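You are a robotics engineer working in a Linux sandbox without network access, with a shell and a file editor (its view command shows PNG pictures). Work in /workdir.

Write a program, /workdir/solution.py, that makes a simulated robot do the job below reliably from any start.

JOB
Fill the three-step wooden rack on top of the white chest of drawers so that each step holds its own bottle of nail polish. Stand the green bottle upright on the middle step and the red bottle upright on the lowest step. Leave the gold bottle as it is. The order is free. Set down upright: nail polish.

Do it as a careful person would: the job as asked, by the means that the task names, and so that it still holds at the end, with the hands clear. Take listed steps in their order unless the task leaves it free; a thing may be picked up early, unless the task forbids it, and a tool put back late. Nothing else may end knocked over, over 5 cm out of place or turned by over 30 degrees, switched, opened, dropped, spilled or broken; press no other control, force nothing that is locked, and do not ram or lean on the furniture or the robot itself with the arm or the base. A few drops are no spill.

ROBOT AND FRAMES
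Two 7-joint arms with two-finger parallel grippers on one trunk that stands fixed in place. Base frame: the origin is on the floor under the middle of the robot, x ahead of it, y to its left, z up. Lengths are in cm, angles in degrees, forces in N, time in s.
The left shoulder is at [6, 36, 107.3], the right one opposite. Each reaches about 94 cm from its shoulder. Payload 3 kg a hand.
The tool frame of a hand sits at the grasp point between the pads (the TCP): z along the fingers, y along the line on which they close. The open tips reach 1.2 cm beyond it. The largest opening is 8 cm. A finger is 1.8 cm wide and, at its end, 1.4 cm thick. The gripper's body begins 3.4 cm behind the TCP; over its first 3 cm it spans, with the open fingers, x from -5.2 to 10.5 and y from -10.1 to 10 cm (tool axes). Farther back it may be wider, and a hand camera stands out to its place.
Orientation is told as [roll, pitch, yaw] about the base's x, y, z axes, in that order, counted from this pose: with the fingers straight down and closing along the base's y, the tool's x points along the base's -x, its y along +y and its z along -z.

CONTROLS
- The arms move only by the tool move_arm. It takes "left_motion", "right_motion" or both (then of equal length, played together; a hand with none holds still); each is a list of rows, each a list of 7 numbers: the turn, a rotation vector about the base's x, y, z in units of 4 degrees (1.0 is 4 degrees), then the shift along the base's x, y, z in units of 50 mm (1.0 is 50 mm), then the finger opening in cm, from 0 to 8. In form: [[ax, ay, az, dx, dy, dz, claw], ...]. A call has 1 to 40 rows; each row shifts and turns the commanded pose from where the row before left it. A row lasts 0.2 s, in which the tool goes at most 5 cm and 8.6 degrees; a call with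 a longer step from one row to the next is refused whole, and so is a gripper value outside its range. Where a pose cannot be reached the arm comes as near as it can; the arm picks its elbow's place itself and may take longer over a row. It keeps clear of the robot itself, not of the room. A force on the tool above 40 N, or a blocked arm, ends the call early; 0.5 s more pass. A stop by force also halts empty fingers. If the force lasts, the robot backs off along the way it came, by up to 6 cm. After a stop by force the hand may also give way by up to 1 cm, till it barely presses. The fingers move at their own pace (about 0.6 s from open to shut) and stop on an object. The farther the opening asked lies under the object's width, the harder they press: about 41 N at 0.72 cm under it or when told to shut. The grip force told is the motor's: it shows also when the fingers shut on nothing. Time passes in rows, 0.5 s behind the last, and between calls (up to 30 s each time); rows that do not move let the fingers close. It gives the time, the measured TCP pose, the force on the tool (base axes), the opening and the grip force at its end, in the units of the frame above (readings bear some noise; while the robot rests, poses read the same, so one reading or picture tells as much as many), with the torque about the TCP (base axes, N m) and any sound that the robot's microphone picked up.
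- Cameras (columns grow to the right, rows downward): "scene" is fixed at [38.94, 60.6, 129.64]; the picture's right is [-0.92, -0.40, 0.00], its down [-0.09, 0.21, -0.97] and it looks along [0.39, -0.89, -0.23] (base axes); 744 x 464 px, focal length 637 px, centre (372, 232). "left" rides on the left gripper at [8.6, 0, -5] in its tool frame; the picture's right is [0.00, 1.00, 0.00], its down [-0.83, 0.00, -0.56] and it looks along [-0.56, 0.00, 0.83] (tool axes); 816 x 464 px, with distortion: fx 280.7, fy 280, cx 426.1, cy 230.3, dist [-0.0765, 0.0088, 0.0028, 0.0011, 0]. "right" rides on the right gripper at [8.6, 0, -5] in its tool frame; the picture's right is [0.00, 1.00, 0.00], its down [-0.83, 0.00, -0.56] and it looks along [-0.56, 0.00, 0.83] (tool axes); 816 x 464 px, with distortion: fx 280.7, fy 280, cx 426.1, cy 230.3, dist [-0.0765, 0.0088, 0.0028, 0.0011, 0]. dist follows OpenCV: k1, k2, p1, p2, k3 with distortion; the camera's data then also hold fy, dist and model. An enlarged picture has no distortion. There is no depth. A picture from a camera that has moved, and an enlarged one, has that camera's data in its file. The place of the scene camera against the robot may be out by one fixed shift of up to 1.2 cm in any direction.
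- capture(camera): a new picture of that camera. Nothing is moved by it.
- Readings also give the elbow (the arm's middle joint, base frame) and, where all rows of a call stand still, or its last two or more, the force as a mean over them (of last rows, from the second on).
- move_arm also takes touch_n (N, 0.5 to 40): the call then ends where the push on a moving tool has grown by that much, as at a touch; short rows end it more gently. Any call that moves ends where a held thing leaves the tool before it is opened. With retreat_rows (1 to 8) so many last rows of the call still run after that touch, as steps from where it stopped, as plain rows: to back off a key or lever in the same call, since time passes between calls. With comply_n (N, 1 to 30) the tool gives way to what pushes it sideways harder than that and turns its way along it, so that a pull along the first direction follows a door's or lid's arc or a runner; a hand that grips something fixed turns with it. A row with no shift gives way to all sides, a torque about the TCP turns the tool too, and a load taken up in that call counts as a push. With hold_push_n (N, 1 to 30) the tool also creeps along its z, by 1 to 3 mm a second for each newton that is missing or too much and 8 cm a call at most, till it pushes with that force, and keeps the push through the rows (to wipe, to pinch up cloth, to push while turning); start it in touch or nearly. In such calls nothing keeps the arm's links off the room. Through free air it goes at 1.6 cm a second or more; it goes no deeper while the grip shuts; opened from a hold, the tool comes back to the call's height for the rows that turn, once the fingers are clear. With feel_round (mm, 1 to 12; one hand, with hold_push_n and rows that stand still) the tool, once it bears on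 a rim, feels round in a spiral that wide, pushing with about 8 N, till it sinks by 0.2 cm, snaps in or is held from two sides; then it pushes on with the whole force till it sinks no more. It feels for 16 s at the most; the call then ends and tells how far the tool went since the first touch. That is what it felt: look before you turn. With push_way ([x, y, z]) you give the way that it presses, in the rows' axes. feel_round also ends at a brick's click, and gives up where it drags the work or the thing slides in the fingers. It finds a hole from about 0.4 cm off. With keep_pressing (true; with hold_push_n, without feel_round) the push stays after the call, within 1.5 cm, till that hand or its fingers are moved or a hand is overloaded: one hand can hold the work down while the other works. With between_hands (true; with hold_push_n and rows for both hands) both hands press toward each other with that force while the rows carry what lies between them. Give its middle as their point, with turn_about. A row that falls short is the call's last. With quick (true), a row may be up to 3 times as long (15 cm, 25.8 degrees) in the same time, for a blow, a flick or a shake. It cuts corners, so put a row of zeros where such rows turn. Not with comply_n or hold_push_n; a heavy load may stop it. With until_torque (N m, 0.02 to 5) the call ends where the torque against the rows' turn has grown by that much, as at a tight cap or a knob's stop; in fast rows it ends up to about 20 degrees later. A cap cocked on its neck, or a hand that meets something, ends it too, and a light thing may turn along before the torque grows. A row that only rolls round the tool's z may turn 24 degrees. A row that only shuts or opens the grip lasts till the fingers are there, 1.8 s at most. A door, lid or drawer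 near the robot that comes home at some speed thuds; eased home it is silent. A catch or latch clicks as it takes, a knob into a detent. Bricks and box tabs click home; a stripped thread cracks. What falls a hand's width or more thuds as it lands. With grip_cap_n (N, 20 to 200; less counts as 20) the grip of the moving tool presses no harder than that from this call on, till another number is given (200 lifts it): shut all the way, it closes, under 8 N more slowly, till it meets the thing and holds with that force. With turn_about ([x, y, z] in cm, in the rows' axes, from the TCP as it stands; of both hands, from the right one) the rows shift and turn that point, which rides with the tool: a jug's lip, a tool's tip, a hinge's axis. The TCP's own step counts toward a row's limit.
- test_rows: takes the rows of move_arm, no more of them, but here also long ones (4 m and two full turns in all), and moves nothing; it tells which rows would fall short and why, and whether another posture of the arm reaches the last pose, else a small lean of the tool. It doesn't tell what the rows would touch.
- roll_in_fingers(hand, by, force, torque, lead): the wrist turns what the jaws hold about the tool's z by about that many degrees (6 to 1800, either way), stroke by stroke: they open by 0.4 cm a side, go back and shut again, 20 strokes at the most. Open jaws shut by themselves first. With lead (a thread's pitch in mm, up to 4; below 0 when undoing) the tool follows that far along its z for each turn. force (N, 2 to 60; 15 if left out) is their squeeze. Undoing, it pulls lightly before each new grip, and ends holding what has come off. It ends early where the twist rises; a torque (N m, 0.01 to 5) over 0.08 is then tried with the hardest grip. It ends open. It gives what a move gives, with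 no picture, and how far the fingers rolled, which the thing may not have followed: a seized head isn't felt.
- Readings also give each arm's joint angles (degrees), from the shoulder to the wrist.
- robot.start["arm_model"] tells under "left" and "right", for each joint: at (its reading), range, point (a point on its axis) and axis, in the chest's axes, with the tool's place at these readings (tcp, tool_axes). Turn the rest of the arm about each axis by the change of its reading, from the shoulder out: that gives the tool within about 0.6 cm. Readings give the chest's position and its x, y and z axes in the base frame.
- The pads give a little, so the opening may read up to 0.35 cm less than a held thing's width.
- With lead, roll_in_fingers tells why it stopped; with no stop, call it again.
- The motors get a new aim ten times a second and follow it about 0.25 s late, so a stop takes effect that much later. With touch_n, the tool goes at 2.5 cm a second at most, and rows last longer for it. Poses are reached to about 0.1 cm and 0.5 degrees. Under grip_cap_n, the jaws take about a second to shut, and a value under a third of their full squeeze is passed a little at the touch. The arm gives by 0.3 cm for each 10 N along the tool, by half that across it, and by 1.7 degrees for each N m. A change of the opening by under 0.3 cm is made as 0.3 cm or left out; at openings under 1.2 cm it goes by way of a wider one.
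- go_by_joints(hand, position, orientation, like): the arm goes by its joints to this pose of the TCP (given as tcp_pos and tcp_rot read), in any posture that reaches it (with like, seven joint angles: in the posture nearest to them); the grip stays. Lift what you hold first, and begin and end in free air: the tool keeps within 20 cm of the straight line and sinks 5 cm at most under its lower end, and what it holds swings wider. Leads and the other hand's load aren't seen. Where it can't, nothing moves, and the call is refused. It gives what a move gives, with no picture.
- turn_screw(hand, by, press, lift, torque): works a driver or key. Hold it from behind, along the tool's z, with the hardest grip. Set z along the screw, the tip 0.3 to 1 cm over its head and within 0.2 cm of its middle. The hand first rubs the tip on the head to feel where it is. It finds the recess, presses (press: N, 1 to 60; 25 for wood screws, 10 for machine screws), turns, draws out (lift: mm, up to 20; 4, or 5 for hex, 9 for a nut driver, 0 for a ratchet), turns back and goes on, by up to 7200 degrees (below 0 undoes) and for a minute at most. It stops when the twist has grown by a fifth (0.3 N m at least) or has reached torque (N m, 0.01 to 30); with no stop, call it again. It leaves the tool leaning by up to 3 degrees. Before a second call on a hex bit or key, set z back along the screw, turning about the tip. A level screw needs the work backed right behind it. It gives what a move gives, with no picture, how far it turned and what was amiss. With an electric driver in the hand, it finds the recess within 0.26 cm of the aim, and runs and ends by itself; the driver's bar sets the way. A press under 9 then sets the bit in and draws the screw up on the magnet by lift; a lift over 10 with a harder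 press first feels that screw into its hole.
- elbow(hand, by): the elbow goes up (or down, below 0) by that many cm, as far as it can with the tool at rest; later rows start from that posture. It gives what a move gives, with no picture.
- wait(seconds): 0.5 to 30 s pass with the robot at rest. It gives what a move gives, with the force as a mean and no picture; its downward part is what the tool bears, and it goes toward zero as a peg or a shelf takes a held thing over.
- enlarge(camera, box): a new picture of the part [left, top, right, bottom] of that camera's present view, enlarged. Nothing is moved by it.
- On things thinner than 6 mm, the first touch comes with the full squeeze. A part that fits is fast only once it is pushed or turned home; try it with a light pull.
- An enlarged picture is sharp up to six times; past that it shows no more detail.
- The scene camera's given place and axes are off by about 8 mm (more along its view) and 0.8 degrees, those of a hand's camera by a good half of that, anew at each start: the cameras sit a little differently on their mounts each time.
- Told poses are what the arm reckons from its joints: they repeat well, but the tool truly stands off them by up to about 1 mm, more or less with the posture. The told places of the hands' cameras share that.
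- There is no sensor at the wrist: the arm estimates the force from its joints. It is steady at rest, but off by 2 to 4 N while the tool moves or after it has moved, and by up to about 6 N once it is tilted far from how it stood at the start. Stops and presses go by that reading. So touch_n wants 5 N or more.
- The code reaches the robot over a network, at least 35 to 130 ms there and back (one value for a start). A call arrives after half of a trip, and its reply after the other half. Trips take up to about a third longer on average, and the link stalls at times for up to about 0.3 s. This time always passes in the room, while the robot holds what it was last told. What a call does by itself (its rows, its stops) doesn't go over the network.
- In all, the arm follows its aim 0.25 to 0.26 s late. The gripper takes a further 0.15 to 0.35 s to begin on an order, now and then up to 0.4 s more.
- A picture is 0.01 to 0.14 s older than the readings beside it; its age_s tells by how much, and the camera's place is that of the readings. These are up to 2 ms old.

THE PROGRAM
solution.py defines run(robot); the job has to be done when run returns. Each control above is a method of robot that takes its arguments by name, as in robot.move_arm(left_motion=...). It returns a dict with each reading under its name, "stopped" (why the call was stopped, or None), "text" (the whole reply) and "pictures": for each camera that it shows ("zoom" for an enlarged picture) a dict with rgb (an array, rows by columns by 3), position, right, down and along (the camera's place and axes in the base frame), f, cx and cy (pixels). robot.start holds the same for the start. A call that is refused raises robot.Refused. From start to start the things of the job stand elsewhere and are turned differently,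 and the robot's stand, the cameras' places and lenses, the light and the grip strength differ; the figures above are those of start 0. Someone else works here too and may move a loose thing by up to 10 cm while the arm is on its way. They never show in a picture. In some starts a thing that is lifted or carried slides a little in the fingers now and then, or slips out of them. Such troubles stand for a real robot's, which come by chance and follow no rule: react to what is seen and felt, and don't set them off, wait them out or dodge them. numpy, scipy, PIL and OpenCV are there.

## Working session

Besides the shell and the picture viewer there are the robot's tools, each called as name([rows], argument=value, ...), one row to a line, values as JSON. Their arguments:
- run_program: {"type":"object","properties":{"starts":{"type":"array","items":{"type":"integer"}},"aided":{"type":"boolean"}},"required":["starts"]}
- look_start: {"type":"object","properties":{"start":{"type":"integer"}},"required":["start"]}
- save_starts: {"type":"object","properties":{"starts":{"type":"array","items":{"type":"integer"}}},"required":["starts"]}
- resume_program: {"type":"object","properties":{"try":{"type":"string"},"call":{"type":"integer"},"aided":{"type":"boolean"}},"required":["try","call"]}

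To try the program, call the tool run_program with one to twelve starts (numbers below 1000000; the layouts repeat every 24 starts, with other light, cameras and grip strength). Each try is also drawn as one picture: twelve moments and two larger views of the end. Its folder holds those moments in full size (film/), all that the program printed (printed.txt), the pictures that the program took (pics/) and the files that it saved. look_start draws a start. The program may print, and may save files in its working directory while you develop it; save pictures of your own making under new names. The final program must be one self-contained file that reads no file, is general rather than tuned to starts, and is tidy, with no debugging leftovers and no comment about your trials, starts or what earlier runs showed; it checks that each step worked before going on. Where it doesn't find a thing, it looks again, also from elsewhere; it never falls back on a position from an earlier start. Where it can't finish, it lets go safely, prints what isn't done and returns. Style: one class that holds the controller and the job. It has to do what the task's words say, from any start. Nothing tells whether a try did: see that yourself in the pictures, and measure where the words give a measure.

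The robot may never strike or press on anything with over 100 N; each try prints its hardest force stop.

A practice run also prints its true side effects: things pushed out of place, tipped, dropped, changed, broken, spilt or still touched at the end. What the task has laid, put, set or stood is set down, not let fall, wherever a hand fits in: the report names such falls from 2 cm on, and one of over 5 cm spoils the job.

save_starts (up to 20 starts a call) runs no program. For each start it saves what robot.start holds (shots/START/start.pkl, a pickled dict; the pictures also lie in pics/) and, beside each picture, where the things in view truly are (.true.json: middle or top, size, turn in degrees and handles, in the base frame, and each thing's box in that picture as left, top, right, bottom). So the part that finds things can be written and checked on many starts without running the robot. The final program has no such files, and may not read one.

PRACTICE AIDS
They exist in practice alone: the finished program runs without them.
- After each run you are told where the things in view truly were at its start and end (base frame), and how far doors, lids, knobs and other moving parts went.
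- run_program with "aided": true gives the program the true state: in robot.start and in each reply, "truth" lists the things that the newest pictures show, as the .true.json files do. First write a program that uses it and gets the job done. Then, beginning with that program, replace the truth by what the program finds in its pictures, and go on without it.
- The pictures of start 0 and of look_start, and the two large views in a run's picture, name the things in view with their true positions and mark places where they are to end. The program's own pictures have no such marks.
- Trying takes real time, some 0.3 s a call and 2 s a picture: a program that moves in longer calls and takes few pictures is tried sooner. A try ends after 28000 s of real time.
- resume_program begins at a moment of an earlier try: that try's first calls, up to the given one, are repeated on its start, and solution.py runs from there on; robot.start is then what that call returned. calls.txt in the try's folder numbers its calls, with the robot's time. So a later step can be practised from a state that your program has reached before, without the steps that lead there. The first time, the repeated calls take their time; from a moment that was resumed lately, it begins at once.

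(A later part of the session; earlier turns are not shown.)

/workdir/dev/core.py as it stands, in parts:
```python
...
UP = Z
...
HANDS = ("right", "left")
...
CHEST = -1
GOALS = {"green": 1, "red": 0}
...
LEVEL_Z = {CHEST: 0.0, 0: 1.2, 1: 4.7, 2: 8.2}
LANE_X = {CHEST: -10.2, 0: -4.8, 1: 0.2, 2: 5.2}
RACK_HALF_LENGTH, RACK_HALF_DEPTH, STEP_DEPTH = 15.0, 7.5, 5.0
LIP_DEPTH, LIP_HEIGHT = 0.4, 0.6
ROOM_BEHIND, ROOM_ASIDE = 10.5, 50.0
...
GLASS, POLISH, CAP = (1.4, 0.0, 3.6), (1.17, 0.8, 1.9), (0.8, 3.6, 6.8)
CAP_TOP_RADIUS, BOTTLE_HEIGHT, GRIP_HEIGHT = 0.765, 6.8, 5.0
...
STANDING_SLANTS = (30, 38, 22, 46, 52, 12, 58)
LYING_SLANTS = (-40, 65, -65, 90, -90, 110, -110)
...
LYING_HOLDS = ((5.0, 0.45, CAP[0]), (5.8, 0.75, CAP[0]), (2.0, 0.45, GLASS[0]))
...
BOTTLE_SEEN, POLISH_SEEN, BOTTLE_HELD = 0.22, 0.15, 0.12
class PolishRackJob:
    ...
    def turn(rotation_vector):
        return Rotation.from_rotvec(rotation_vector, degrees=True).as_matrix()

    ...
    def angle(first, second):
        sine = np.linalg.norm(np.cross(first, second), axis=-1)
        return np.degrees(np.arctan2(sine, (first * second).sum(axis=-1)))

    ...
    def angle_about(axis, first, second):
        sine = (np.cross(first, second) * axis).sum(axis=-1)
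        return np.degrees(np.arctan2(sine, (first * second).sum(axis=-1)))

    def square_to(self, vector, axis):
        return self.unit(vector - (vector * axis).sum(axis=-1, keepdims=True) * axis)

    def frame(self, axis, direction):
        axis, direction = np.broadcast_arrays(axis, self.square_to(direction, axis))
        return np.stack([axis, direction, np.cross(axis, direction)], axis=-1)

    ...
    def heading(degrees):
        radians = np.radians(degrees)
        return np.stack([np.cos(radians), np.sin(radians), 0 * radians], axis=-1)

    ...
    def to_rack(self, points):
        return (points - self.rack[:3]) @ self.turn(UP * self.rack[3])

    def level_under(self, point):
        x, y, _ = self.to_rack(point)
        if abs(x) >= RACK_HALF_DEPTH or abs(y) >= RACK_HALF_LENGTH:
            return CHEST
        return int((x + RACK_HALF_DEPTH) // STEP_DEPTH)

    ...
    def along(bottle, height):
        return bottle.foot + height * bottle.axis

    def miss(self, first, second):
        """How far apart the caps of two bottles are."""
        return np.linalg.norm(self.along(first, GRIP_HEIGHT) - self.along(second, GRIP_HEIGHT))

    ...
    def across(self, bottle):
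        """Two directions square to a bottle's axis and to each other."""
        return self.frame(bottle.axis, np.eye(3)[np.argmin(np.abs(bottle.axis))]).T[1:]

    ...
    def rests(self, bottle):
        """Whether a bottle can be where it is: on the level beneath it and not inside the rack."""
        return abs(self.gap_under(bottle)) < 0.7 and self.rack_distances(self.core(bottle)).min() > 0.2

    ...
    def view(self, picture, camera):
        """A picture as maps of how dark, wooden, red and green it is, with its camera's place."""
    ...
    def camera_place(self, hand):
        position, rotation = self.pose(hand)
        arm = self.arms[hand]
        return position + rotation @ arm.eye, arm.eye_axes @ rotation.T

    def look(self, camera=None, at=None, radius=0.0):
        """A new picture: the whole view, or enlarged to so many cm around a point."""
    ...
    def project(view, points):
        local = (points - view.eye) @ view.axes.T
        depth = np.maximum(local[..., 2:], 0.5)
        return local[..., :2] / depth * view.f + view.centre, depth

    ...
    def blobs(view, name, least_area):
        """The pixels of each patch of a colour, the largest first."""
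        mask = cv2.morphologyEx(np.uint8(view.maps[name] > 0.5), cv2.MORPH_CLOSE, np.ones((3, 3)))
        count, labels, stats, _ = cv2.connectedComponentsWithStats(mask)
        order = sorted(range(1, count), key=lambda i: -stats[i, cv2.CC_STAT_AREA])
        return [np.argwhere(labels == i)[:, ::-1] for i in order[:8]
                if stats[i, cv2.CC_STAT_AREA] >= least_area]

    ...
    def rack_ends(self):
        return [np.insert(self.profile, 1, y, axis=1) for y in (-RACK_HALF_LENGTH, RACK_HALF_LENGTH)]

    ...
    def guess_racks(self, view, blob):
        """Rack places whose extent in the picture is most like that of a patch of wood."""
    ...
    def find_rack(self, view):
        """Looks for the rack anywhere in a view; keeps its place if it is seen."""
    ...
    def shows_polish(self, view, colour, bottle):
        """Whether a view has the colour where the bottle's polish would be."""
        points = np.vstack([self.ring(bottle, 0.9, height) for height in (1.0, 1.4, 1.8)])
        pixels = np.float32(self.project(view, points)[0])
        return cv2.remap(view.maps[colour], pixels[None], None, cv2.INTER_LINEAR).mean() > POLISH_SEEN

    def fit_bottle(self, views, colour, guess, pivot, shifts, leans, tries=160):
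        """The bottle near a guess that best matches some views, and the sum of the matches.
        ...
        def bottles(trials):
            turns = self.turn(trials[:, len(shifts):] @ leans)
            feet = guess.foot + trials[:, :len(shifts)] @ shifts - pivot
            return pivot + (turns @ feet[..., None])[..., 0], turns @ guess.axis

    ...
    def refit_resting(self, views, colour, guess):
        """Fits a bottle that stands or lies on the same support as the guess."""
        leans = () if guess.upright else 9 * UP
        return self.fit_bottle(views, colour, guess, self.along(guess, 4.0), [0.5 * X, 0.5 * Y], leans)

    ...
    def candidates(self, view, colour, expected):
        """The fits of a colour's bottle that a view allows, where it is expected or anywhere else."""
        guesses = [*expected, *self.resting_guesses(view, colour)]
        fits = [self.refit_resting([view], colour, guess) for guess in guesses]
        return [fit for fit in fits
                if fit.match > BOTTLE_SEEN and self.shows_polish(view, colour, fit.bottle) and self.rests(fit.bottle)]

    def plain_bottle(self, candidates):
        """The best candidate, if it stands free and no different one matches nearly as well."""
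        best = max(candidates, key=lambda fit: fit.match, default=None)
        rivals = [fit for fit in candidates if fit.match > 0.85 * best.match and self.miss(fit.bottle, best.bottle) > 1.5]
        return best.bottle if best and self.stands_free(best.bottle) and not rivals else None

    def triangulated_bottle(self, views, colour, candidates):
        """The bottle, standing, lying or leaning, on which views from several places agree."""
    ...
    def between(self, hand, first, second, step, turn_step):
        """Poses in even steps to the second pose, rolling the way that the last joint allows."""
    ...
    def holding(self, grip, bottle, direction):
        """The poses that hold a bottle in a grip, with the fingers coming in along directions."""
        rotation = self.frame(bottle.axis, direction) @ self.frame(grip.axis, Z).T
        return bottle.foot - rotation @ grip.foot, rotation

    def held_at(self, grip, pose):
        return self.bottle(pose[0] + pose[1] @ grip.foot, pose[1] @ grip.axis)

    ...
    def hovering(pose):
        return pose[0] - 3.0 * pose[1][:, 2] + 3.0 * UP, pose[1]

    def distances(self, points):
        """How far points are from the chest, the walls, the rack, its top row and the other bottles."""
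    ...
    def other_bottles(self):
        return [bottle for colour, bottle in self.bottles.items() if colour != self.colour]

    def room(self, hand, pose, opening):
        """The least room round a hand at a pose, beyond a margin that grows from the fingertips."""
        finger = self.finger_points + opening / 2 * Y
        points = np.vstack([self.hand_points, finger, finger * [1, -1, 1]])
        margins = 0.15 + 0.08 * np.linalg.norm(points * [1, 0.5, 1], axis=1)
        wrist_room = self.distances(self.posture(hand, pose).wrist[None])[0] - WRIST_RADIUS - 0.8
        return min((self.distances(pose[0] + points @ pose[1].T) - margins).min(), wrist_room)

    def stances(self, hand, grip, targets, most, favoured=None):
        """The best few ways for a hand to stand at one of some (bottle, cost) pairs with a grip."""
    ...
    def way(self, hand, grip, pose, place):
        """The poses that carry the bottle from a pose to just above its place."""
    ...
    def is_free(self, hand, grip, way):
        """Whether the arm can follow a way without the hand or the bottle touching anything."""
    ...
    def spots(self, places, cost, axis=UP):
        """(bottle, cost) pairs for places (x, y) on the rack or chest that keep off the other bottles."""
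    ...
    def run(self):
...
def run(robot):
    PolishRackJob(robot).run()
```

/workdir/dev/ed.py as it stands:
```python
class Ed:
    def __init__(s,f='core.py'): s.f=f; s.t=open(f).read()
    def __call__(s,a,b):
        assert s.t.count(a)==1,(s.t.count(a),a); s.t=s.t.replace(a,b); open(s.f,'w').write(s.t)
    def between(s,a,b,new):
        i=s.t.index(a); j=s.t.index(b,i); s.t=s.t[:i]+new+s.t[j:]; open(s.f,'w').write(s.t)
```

```bash
cd /workdir/dev; python3 - <<'E'
from ed import Ed
e=Ed()
# constants
e('''LIP_DEPTH, LIP_HEIGHT = 0.4, 0.6
ROOM_BEHIND''','''LIP_DEPTH, LIP_HEIGHT = 0.4, 0.6
# The arms keep within these distances from the rack's middle, clear of the walls.
ROOM_BEHIND''')
e('''# The chest's top counts as level -1, the steps as levels 0 to 2.
''','''# The chest's top counts as level -1, the steps as levels 0 to 2. A lane runs along each level.
''')
e('''CARRY_GAP = 1.3
TRAVEL_HEIGHT, SURVEY_HEIGHT = 20.0, 26.0
VIEWPOINTS = ((-23, -3, 45), (-12, 0, 35), (-23, -14, 42), (-23, 10, 42), (-30, 0, 28), (-6, -12, 35))
NEAR_VIEWPOINT = (-11, 0, 15)
SURVEY_SPOTS = ((-1, 0, 5), (-19, 0, 0))
SEARCH_AREA = (38, 27)
''','''# Heights: of a carried bottle above its level, and of the TCP above the chest.
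CARRY_GAP, TRAVEL_HEIGHT, SURVEY_HEIGHT = 1.3, 20.0, 26.0
# In the rack's frame: the hand's places for a survey (x, y, tilt), its place for a close look at
# the rack, the points that it looks at, and how far from the rack a bottle is sought.
VIEWPOINTS = ((-23, -3, 45), (-12, 0, 35), (-23, -14, 42), (-23, 10, 42), (-30, 0, 28), (-6, -12, 35))
NEAR_VIEWPOINT = (-11, 0, 15)
SURVEY_SPOTS = ((-1, 0, 5), (-19, 0, 0))
SEARCH_AREA = (38, 27)
''')
e("# What a transfer may be for, best first: whether the bottle has to stand for it, and how often it is tried.",
  "# What a transfer may be for, best first: whether it starts from a standing bottle, and the most tries.")
e('''        self.hand = None
        self.opening = 8.0
        self.rack = None
        self.bottles = {}
        self.colour = None
        self.held = None
        self.firm_x = LANE_X[CHEST]
        self.tries = Counter()
        self.setbacks = Counter()
        self.fallen = set()
''','''        self.hand = None             # the working hand
        self.opening = 8.0           # the opening asked of its fingers
        self.rack = None             # x, y, z and yaw
        self.bottles = {}            # by colour, as last seen
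        self.colour = None           # the bottle that is being worked on
        self.held = None             # its grip, while it is held
        self.firm_x = LANE_X[CHEST]  # how far before the rack the chest is known to reach
        self.tries = Counter()       # by colour and purpose
        self.setbacks = Counter()    # by hand and grip
        self.fallen = set()          # bottles that were lifted but not set down
''')
def doc(sig,text): e(sig+"\n",sig+'\n        """'+text+'"""\n')
doc("    def angle_about(axis, first, second):","The signed angle about an axis from one direction to another.")
doc("    def square_to(self, vector, axis):","The direction of the part of a vector that is square to an axis.")
doc("    def frame(self, axis, direction):","A rotation matrix with x along an axis and y towards a direction.")
doc("    def heading(degrees):","Level directions, counted from the base's x.")
doc("    def along(bottle, height):","The point of a bottle's axis at a height above its foot.")
doc("    def camera_place(self, hand):","The position and axes of a hand's camera in the base frame.")
doc("    def project(view, points):","The pixels and depths of points in a view.")
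doc("    def rack_ends(self):","The corners of the rack's two end faces.")
doc("    def held_at(self, grip, pose):","The bottle that a grip holds at a pose.")
doc("    def hovering(pose):","The pose from which the fingers come down to a pose.")
doc("    def run(self):","Does the job and prints how each bottle was last seen.")
e('''        return self.along(bottle, height) + radius * self.heading(np.arange(0, 360, 30))[:, :2] @ self.across(bottle)
''','''        circle = radius * self.heading(np.arange(0, 360, 30))[:, :2]
        return self.along(bottle, height) + circle @ self.across(bottle)
''')
e('''            front = level * STEP_DEPTH - RACK_HALF_DEPTH
            for back, top in ((RACK_HALF_DEPTH, LEVEL_Z[level]), (front + LIP_DEPTH, LEVEL_Z[level] + LIP_HEIGHT)):
''','''            front, height = level * STEP_DEPTH - RACK_HALF_DEPTH, LEVEL_Z[level]
            for back, top in ((RACK_HALF_DEPTH, height), (front + LIP_DEPTH, height + LIP_HEIGHT)):
''')
e('''        guesses = [guess for blob in self.blobs(view, "wood", 1500)[:3] for guess in self.guess_racks(view, blob)
''','''        guesses = [guess for blob in self.blobs(view, "wood", 1500)[:3]
                   for guess in self.guess_racks(view, blob)
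''')
e('''            return feet[:, None] + np.stack([heights, radius * np.cos(angles), radius * np.sin(angles)], -1) @ frame
''','''            local = np.stack([heights, radius * np.cos(angles), radius * np.sin(angles)], axis=-1)
            return feet[:, None] + local @ frame
''')
e('''        return [fit for fit in fits
                if fit.match > BOTTLE_SEEN and self.shows_polish(view, colour, fit.bottle) and self.rests(fit.bottle)]
''','''        return [fit for fit in fits if fit.match > BOTTLE_SEEN and self.rests(fit.bottle)
                and self.shows_polish(view, colour, fit.bottle)]
''')
e('''        rivals = [fit for fit in candidates if fit.match > 0.85 * best.match and self.miss(fit.bottle, best.bottle) > 1.5]
''','''        rivals = [fit for fit in candidates
                  if fit.match > 0.85 * best.match and self.miss(fit.bottle, best.bottle) > 1.5]
''')
e('''            fit = self.fit_bottle(showing, colour, start, middle, 0.8 * np.eye(3), 20 * self.across(start), 300)
''','''            leans = 20 * self.across(start)
            fit = self.fit_bottle(showing, colour, start, middle, 0.8 * np.eye(3), leans, 300)
''')
e.between('''        fits = [self.fit_bottle([view], self.colour, guess, position, np.array([UP''','''        return fits[np.argmax''','''        shifts = np.array([UP, np.cross(side, UP), side])
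        fits = [self.fit_bottle([view], self.colour, guess, position, shifts * spreads, lean * side, tries)
                for guess, spreads, lean, tries in ((before, 0.03, 0.3, 60),
                                                    (slid, [[0.7], [0.03], [0.03]], 2.0, 200),
                                                    (slid, [[0.7], [0.3], [0.03]], 15.0, 400))]
''')
e('''        return SimpleNamespace(strain=np.where(reachable, strain, np.inf), wrist=wrist, bend=bend, twist=twist)
''','''        strain = np.where(reachable, strain, np.inf)
        return SimpleNamespace(strain=strain, wrist=wrist, bend=bend, twist=twist)
''')
e('''        return [(start + share * (goal - start), self.turn(share * swing) @ begin @ self.turn(share * roll * Z))
''','''        return [(start + share * (goal - start),
                 self.turn(share * swing) @ begin @ self.turn(share * roll * Z))
''')
e.between('''        holds = [(GRIP_HEIGHT, 0.0''',"    def holding(",'''        if bottle.upright:
            holds, slants, play = [(GRIP_HEIGHT, 0.0, CAP[0])], STANDING_SLANTS, 2.0
        else:
            holds, slants, play = LYING_HOLDS, LYING_SLANTS, 1.4
        for (height, depth, radius), slant in product(holds, slants):
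            axis = self.turn(-slant * Y) @ -Z
            if height > GLASS[2] or abs(slant) > 60:
                yield SimpleNamespace(foot=depth * self.square_to(Z, axis) - height * axis, axis=axis,
                                      width=2 * radius, opening=2 * radius + play)
        if not bottle.upright:
            for depth, axis in product((0.7, 1.2), (Y, -Y)):
                yield SimpleNamespace(foot=depth * Z - BOTTLE_HEIGHT / 2 * axis, axis=axis,
                                      width=BOTTLE_HEIGHT, opening=8.0)

''')
e.between('''            outward = bottle.foot - self.arms[hand].shoulder''','''        clear = []''','''            if favoured is None:
                strains += 0.02 * self.angle(directions, bottle.foot - self.arms[hand].shoulder)
            else:
                strains += 0.2 * self.angle(directions, favoured)
            options += [SimpleNamespace(cost=cost + strains[i], bottle=bottle, direction=directions[i],
                                        pose=(positions[i], rotations[i]))
                        for i in np.flatnonzero(strains < np.inf)]
''')
e('''        return [foot for foot, following in zip(feet, feet[1:]) if np.linalg.norm(following - foot) > 0.8] + feet[-1:]
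''','''        distinct = np.linalg.norm(np.diff(feet, axis=0), axis=1) > 0.8
        return [feet[i] for i in np.flatnonzero(distinct)] + feet[-1:]
''')
e('''            corners = [self.holding(grip, self.bottle(foot), direction) for foot, direction in zip(feet, directions)]
''','''            corners = [self.holding(grip, self.bottle(foot), direction)
                       for foot, direction in zip(feet, directions)]
''')
e('''            corners = [(raised, pose[1]), (above, pose[1]), (above, end[1]), (end[0] + CARRY_GAP * UP, end[1])]
''','''            corners = [(raised, pose[1]), (above, pose[1]), (above, end[1]),
                       (end[0] + CARRY_GAP * UP, end[1])]
''')
e('''        poses = [pose for first, second in zip(way, way[1:]) for pose in self.between(hand, first, second, 1.5, 10.0)]
''','''        poses = [pose for first, second in zip(way, way[1:])
                 for pose in self.between(hand, first, second, 1.5, 10.0)]
''')
e('''                and all(self.room(hand, (position, rotation), grip.width) > 0
                        and self.distances(position + glass @ rotation.T).min() > 0.3 for position, rotation in poses))
''','''                and all(self.distances(pose[0] + glass @ pose[1].T).min() > 0.3 for pose in poses)
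                and all(self.room(hand, pose, grip.width) > 0 for pose in poses))
''')
e('''            apart = min((np.linalg.norm((self.along(other, 2.5) - ground)[:2]) for other in self.other_bottles()),
                        default=np.inf)
''','''            apart = min((np.linalg.norm((self.along(other, 2.5) - ground)[:2])
                         for other in self.other_bottles()), default=np.inf)
''')
e.between('''        x, y, _ = self.to_rack(self.bottles[self.colour].foot)
        if purpose''',"    def plan_for",'''        x, y, _ = self.to_rack(self.bottles[self.colour].foot)

        def step_cost(_, b):
            return 0.025 * b ** 2 + 2 * max(abs(b) - 11, 0) + 0.15 * abs(b - y)

        def chest_cost(a, b):
            return 0.15 * np.hypot(a - x, b - y)

        if purpose == "place":
            return list(self.spots(product([LANE_X[GOALS[self.colour]]], range(-13, 14)), step_cost))
        places = [(a, b) for a in np.linspace(LANE_X[CHEST] - 2, self.firm_x, 3) for b in range(-10, 11, 4)
                  if purpose != "shift" or np.hypot(a - x, b - y) > 4]
        if purpose != "lay":
            return list(self.spots(places, chest_cost))
        homeward = self.square_to(self.arms[hand].shoulder - self.rack[:3], UP)
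        return [(bottle, cost + 0.03 * abs(turn)) for turn in range(-120, 121, 40)
                for bottle, cost in self.spots(places, chest_cost, self.turn(turn * UP) @ homeward)]

''')
e('''            if count >= 3:
                found = {colour: self.triangulated_bottle(views, colour, candidates[colour]) for colour in GOALS}
            else:
                found = {colour: self.plain_bottle(candidates[colour]) for colour in GOALS}
''','''            found = {colour: self.triangulated_bottle(views, colour, fits) if count >= 3
                     else self.plain_bottle(fits) for colour, fits in candidates.items()}
''')
e('''            middle = self.along(bottle, BOTTLE_HEIGHT / 2)
            fit = self.refit_resting([self.look(at=middle, radius=6)], self.colour, bottle)
            if fit.match < BOTTLE_SEEN or np.linalg.norm(self.along(fit.bottle, BOTTLE_HEIGHT / 2) - middle) > 1.5:
''','''            view = self.look(at=self.along(bottle, BOTTLE_HEIGHT / 2), radius=6)
            fit = self.refit_resting([view], self.colour, bottle)
            if fit.match < BOTTLE_SEEN or self.miss(fit.bottle, bottle) > 1.5:
''')
e('''            if not rack_confirmed and self.level_under(self.held_at(self.held, (position, rotation)).foot) != CHEST:
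''','''            over_rack = self.level_under(self.held_at(self.held, (position, rotation)).foot) != CHEST
            if over_rack and not rack_confirmed:
''')
e.between('''        lanes = [min(x, LANE_X[CHEST]), LANE''',"    def deliver",'''        if bottle.upright:
            lanes = [min(x, LANE_X[CHEST]), LANE_X[0], LANE_X[1]]
        else:
            lanes = [min(x, LANE_X[CHEST] - 3)]
        places = product(lanes, y + np.arange(-4, 5, 2))
        targets = self.spots(places, lambda a, b: np.hypot(a - x, b - y), bottle.axis)
        for place in self.stances(self.hand, self.held, targets, 30, pose[1][:, 2]):
            if self.is_free(self.hand, self.held, self.way(self.hand, self.held, pose, place)):
                return place
        return None

''')
e('''        for camera in ("scene", *HANDS):
            if self.find_rack(self.view(self.robot.start["pictures"][camera], camera) if camera == "scene"
                              else self.look(camera)):
                return True
''','''        if self.find_rack(self.view(self.robot.start["pictures"]["scene"], "scene")):
            return True
        if any(self.find_rack(self.look(camera)) for camera in HANDS):
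            return True
''')
E
awk 'length>110{print NR": "$0}' core.py; wc -l core.py; sed -n '/the job$/,$p' core.py
```

```text
1115 core.py
    # ------------------------------------------------------------------ the job

    def locate_rack(self):
        """Finds the rack roughly, in the first pictures or else by looking round with a hand."""
        if self.find_rack(self.view(self.robot.start["pictures"]["scene"], "scene")):
            return True
        if any(self.find_rack(self.look(camera)) for camera in HANDS):
            return True
        for hand, aside in product(HANDS, (0, 30, -30)):
            self.use(hand)
            self.swing_to(hand, self.facing(self.arms[hand].shoulder * [1, 0.5, 1] + [52, 0, 21], 50, aside))
            if self.find_rack(self.look()):
                return True
        return False

    def calibrate(self):
        """Corrects the told place of the hand's camera by the pads and by the rack from two places."""
        pads_seen, afar = self.fit_pads(), self.pose()
        view = self.look(at=self.from_rack(SURVEY_SPOTS[0]), radius=13)
        if self.move(self.facing(self.from_rack(NEAR_VIEWPOINT), 38)):
            rack_seen = self.fit_camera_aim([view, self.look()], [afar[0], self.pose()[0]])
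            self.arms[self.hand].calibrated = pads_seen and rack_seen
        self.move(afar)

    def viewpoints(self):
        """Takes the open hand to one place after another from which it sees the rack."""
        rack_seen = False
        for x, y, tilt in VIEWPOINTS if self.rise() else ():
            sense = self.arms[self.hand].sense
            if self.swing_to(self.hand, self.facing(self.from_rack((x, sense * y, SURVEY_HEIGHT)), tilt)):
                if self.width() < 7.5:
                    self.set_fingers(8.0)
                rack_seen = rack_seen or self.find_rack(self.look())
                if rack_seen:
                    yield

    def survey(self, thorough):
        """Finds the bottles: from one place if both plainly stand there, else from three or more."""
        expected, self.bottles = self.bottles, {}
        views, candidates = [], {colour: [] for colour in GOALS}
        for count, _ in enumerate(self.viewpoints(), 1):
            if not self.arms[self.hand].calibrated:
                self.calibrate()
            for spot in SURVEY_SPOTS:
                views.append(self.look(at=self.from_rack(spot), radius=13))
                for colour in GOALS:
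                    guesses = [expected[colour]] if colour in expected else []
                    candidates[colour] += self.candidates(views[-1], colour, guesses)
            found = {colour: self.triangulated_bottle(views, colour, fits) if count >= 3
                     else self.plain_bottle(fits) for colour, fits in candidates.items()}
            self.bottles = {colour: bottle for colour, bottle in found.items() if bottle}
            if len(self.bottles) == len(GOALS) and (count >= 3 or not thorough):
                break

    def is_placed(self, colour):
        """Whether a bottle stands free on its step, and has not just fallen there."""
        bottle = self.bottles.get(colour)
        return (bottle is not None and colour not in self.fallen and self.stands_free(bottle)
                and self.level_under(bottle.foot) == GOALS[colour])

    def reach_for(self, plan):
        """Brings the open fingers round the bottle, looking at it on the way; None if it has moved."""
        bottle, grip, direction = plan.pick.bottle, plan.grip, plan.pick.direction
        position, rotation = self.hovering(plan.pick.pose)
        if not self.swing_to(self.hand, (np.append(position[:2], self.rack[2] + TRAVEL_HEIGHT), rotation)):
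            self.setbacks[plan.hand, plan.rank] += 1
            return None
        self.opening = grip.opening
        for near in (False, True):
            view = self.look(at=self.along(bottle, BOTTLE_HEIGHT / 2), radius=6)
            fit = self.refit_resting([view], self.colour, bottle)
            if fit.match < BOTTLE_SEEN or self.miss(fit.bottle, bottle) > 1.5:
                return None
            bottle = self.bottles[self.colour] = fit.bottle
            pose = self.holding(grip, bottle, direction)
            if not (self.move(pose, 1.5, touch_n=10) if near else self.move(self.hovering(pose))):
                self.setbacks[plan.hand, plan.rank] += 1
                return None
        return bottle if self.confirms(self.see_between_fingers(bottle), bottle) else None

    def confirms(self, fit, bottle):
        """Whether a fit shows the bottle with its cap where it was thought to be."""
        return fit.match > BOTTLE_HELD and self.miss(fit.bottle, bottle) < 1.0

    def grasp(self, grip, bottle):
        """Shuts the fingers on the bottle; tells whether they hold it as planned."""
        self.set_fingers(0.0)
        fit = self.see_between_fingers(bottle)
        if abs(self.width() - grip.width) > 0.4 or not self.confirms(fit, bottle):
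            return False
        self.held = SimpleNamespace(**vars(self.in_tool_frame(bottle)), width=grip.width,
                                    opening=grip.opening, seen=self.in_tool_frame(fit.bottle))
        self.held.foot[1] = grip.foot[1]
        return True

    def in_tool_frame(self, bottle):
        position, rotation = self.pose()
        return SimpleNamespace(foot=(bottle.foot - position) @ rotation, axis=bottle.axis @ rotation)

    def check_grip(self):
        """Looks at the carried bottle and notes how it hangs; tells whether the grip is as it was."""
        if self.width() < 0.8:
            self.held = None
            return False
        before = self.held_at(self.held.seen, self.pose())
        fit = self.see_slip(before)
        if fit.match < BOTTLE_HELD:
            return False
        unchanged = self.miss(fit.bottle, before) < 0.4 and self.angle(fit.bottle.axis, before.axis) < 7
        if not unchanged:
            self.held.seen = self.in_tool_frame(fit.bottle)
            self.held.foot, self.held.axis = self.held.seen.foot, self.held.seen.axis
        return unchanged

    def carry(self, place):
        """Carries the bottle to just above its place; tells whether all went as planned."""
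        spot, rack_confirmed = self.to_rack(place.bottle.foot), self.level_under(place.bottle.foot) == CHEST
        correction = np.zeros(3)
        for position, rotation in self.way(self.hand, self.held, self.pose(), place):
            over_rack = self.level_under(self.held_at(self.held, (position, rotation)).foot) != CHEST
            if over_rack and not rack_confirmed:
                rack_confirmed = self.confirm_rack()
                if not rack_confirmed:
                    return False
                correction = (self.from_rack(spot) - place.bottle.foot) * [1, 1, 0]
            arrived = self.move((position + correction, rotation), 1.5)
            if not (self.check_grip() and arrived):
                return False
        return True

    def lower(self):
        """Lowers the bottle till it touches; tells whether it does so, still held, about where it should."""
        for touch in (5, 8):
            self.shift(-(self.foot_gap() + 1.2) * UP, step=0.3, touch_n=touch)
            if self.width() < 0.8 or self.foot_gap() < 0.4:
                break
        return self.width() > 0.8 and self.foot_gap() < 1.8

    def foot_gap(self):
        """The height of the held bottle above the level beneath it."""
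        return self.gap_under(self.held_at(self.held, self.pose()))

    def let_go(self, opening):
        """Opens the fingers and backs off."""
        if self.held:
            self.bottles[self.colour] = self.resting(self.held_at(self.held, self.pose()))
        self.set_fingers(opening)
        self.held = None
        self.move(self.hovering(self.pose()), 1.5)

    def nearest_place(self):
        """The nearest place to which the held bottle can be brought as it now hangs, if any."""
        pose = self.pose()
        bottle = self.resting(self.held_at(self.held, pose))
        x, y, _ = self.to_rack(bottle.foot)
        if bottle.upright:
            lanes = [min(x, LANE_X[CHEST]), LANE_X[0], LANE_X[1]]
        else:
            lanes = [min(x, LANE_X[CHEST] - 3)]
        places = product(lanes, y + np.arange(-4, 5, 2))
        targets = self.spots(places, lambda a, b: np.hypot(a - x, b - y), bottle.axis)
        for place in self.stances(self.hand, self.held, targets, 30, pose[1][:, 2]):
            if self.is_free(self.hand, self.held, self.way(self.hand, self.held, pose, place)):
                return place
        return None

    def deliver(self, place):
        """Brings the held bottle to its place or, after a slip, to the nearest; tells if it is set down."""
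        for _ in range(MOST_DETOURS):
            if self.carry(place) and self.lower():
                return True
            if self.width() < 0.8:
                return False
            place = self.nearest_place()
            if place is None:
                break
        return self.lower()

    def transfer(self, plan):
        """Takes a bottle to its place and backs off; tells whether it was taken and set down."""
        self.tries[self.colour, plan.purpose] += 1
        bottle, set_down = self.reach_for(plan), False
        if bottle and self.grasp(plan.grip, bottle):
            self.fallen.add(self.colour)
            set_down = self.deliver(plan.place)
        elif bottle:
            self.setbacks[plan.hand, plan.rank] += 1
        if set_down:
            self.fallen.remove(self.colour)
        if not self.is_high():
            self.let_go(plan.grip.opening)
        return set_down

    def work(self):
        """Surveys and transfers in turn, till a survey shows both bottles on their steps."""
        if not self.locate_rack():
            return
        self.use(self.hand or HANDS[0])
        self.survey(thorough=False)
        self.firm_x = min([self.firm_x] + [self.to_rack(bottle.foot)[0] for bottle in self.bottles.values()])
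        in_doubt = False
        for _ in range(MOST_ROUNDS):
            plan = self.plan()
            if plan is None and (in_doubt or all(map(self.is_placed, GOALS))):
                return
            if plan and plan.hand != self.hand:
                self.use(plan.hand)
            else:
                in_doubt = plan is None or not self.transfer(plan)
            self.survey(thorough=in_doubt)

    def run(self):
        """Does the job and prints how each bottle was last seen."""
        try:
            self.work()
        except self.robot.Refused as refusal:
            print(f"The robot refused a call: {refusal}")
            if self.held:
                self.lower()
                self.let_go(self.held.opening)
                self.rise()
        for colour, level in GOALS.items():
            state = "stands" if self.is_placed(colour) else "is NOT seen standing"
            print(f"The {colour} bottle {state} on the {LEVEL_NAMES[level]} step.")


def run(robot):
    PolishRackJob(robot).run()
```

```bash
cd /workdir/dev; ls; cat build.py; cat wrap.py | head -80; wc -l core.py
```

```text
base.py
build.py
cam.py
collect1.py
collect2.py
core.py
core_v0.py
core_v1.py
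core_v2.py
data.py
ed.py
kin.py
mont.py
mounts.pkl
ov.py
rep.py
showlog.py
t_all.py
t_bias.py
t_cal.py
t_cover.py
t_held.py
t_map.py
t_model.py
t_mount.py
t_pad.py
t_pad2.py
t_plan.py
t_scene.py
t_why.py
wrap.py
x_drop.py
x_left.py
import sys
s=open('/workdir/dev/core.py').read()
if sys.argv[1]!='final':
    opt=sys.argv[2] if len(sys.argv)>2 else '{}'
    extra=open('/workdir/dev/'+sys.argv[3]).read() if len(sys.argv)>3 else ''
    s=s[:s.index('def run(robot)')]+open('/workdir/dev/wrap.py').read().replace('__OPT__',opt).replace('__EXTRA__',extra)
open('/workdir/solution.py','w').write(s)
compile(s,'solution.py','exec')


# ---------------------------------------------------------------- development wrapper
import pickle, time, json
np.set_printoptions(precision=2, suppress=True, linewidth=200)
OPT = __OPT__
MOST_ROUNDS = OPT.get('most', MOST_ROUNDS)


class Proxy:
    def __init__(s, robot):
        s.r = robot; s.start = robot.start; s.Refused = robot.Refused; s.log = []; s.truth = robot.start.get('truth', []); s.job = None; s.n = 0
        s.ey = 0

    def __getattr__(s, name):
        def call(**kw):
            s.n += 1
            try:
                r = getattr(s.r, name)(**kw)
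            except s.Refused as e:
                say('REFUSED', name, str(e)[:150]); raise
            if r.get('pictures'):
                s.truth = r.get('truth', [])
                J = s.job
                import sys
                f = sys._getframe(2); tag = f.f_code.co_name
                if tag.startswith('<'): tag = f.f_back.f_code.co_name
                p = dict(r['pictures']['zoom']); p['rgb'] = cv2.imencode('.png', p['rgb'])[1]
                h = kw['camera']
                s.log.append(dict(tag=tag, n=s.n, pic=p, hand=h, colour=J.colour, truth=s.truth, rack=None if J.rack is None else J.rack.copy(),
                                  held=None if J.held is None else dict(vars(J.held)), bottles={c: dict(vars(b)) for c, b in J.bottles.items()},
                                  eye=(J.arms[h].eye.copy(), J.arms[h].eye_axes.copy()),
                                  state={k: v for k, v in J.reading.items() if k not in ('pictures', 'truth', 'text', 'arm_model')}))
            else:
                if 'right_elbow' in r: s.ey = max(s.ey, -r['right_elbow'][1], r['left_elbow'][1])
                st = r.get('stopped')
                if st and 'as much as was asked' not in st: say('STOP', name, st[:70])
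                t = r['text']
                for w in ('heard', 'sound', 'thud'):
                    if w in t: say('SOUND', t[max(0, t.index(w) - 20):t.index(w) + 50].replace('\n', ' ')); break
            return r
        return call


LINES = []
def say(*a, v=0):
    line = ' '.join(str(x) for x in a)
    LINES.append(line)
    if v <= OPT.get('v', 0): print(line)


class Dev(PolishRackJob):
    def true_err(s, b):
        T = s.robot.truth; c = s.along(b, 2.35)
        bs = [t for t in T if t['name'] == 'nail polish bottle']
        if not bs: return ''
        t = min(bs, key=lambda t: np.linalg.norm(t['centre'] - c))
        return f"err {c - t['centre']} tilt {t['tilt']}/{s.angle(b.axis, UP):.0f}"

    def rack_err(s):
        m = [t for t in s.robot.truth if 'middle' in t['name']]
        if m: s.true_rack = np.array([m[0]['top'][0] - 0.2, m[0]['top'][1], m[0]['top'][2] - 4.7, 0])
        return s.rack - s.true_rack if hasattr(s, 'true_rack') else s.rack

    def survey(s, thorough):
        super().survey(thorough)
        say('survey', f"#{s.robot.n} t{s.reading['time']:.0f}", s.hand, s.arms[s.hand].calibrated, s.rack_err(), *[f"{c} {s.to_rack(b.foot).round(1)} {'' if b.upright else b.axis} m{s.matches.get(c, 0):.2f} {s.true_err(b)};" for c, b in s.bottles.items()], v=1)
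        if len(s.bottles) < 2: say('MISSING', list(s.bottles))

    matches = {}
    def candidates(s, view, colour, expected):
        c = super().candidates(view, colour, expected)
        if c: s.matches[colour] = max(f.match for f in c)
        return c

    def triangulated_bottle(s, views, colour, candidates):
        b = super().triangulated_bottle(views, colour, candidates)
        tr = [t for r in s.robot.log[-len(views):] for t in r['truth']]; s.robot.truth = tr
        say('  tri', colour, len(views), len(candidates), b and f"{s.to_rack(b.foot).round(1)} {b.axis} {s.true_err(b)}")
        return b
1115 core.py
```

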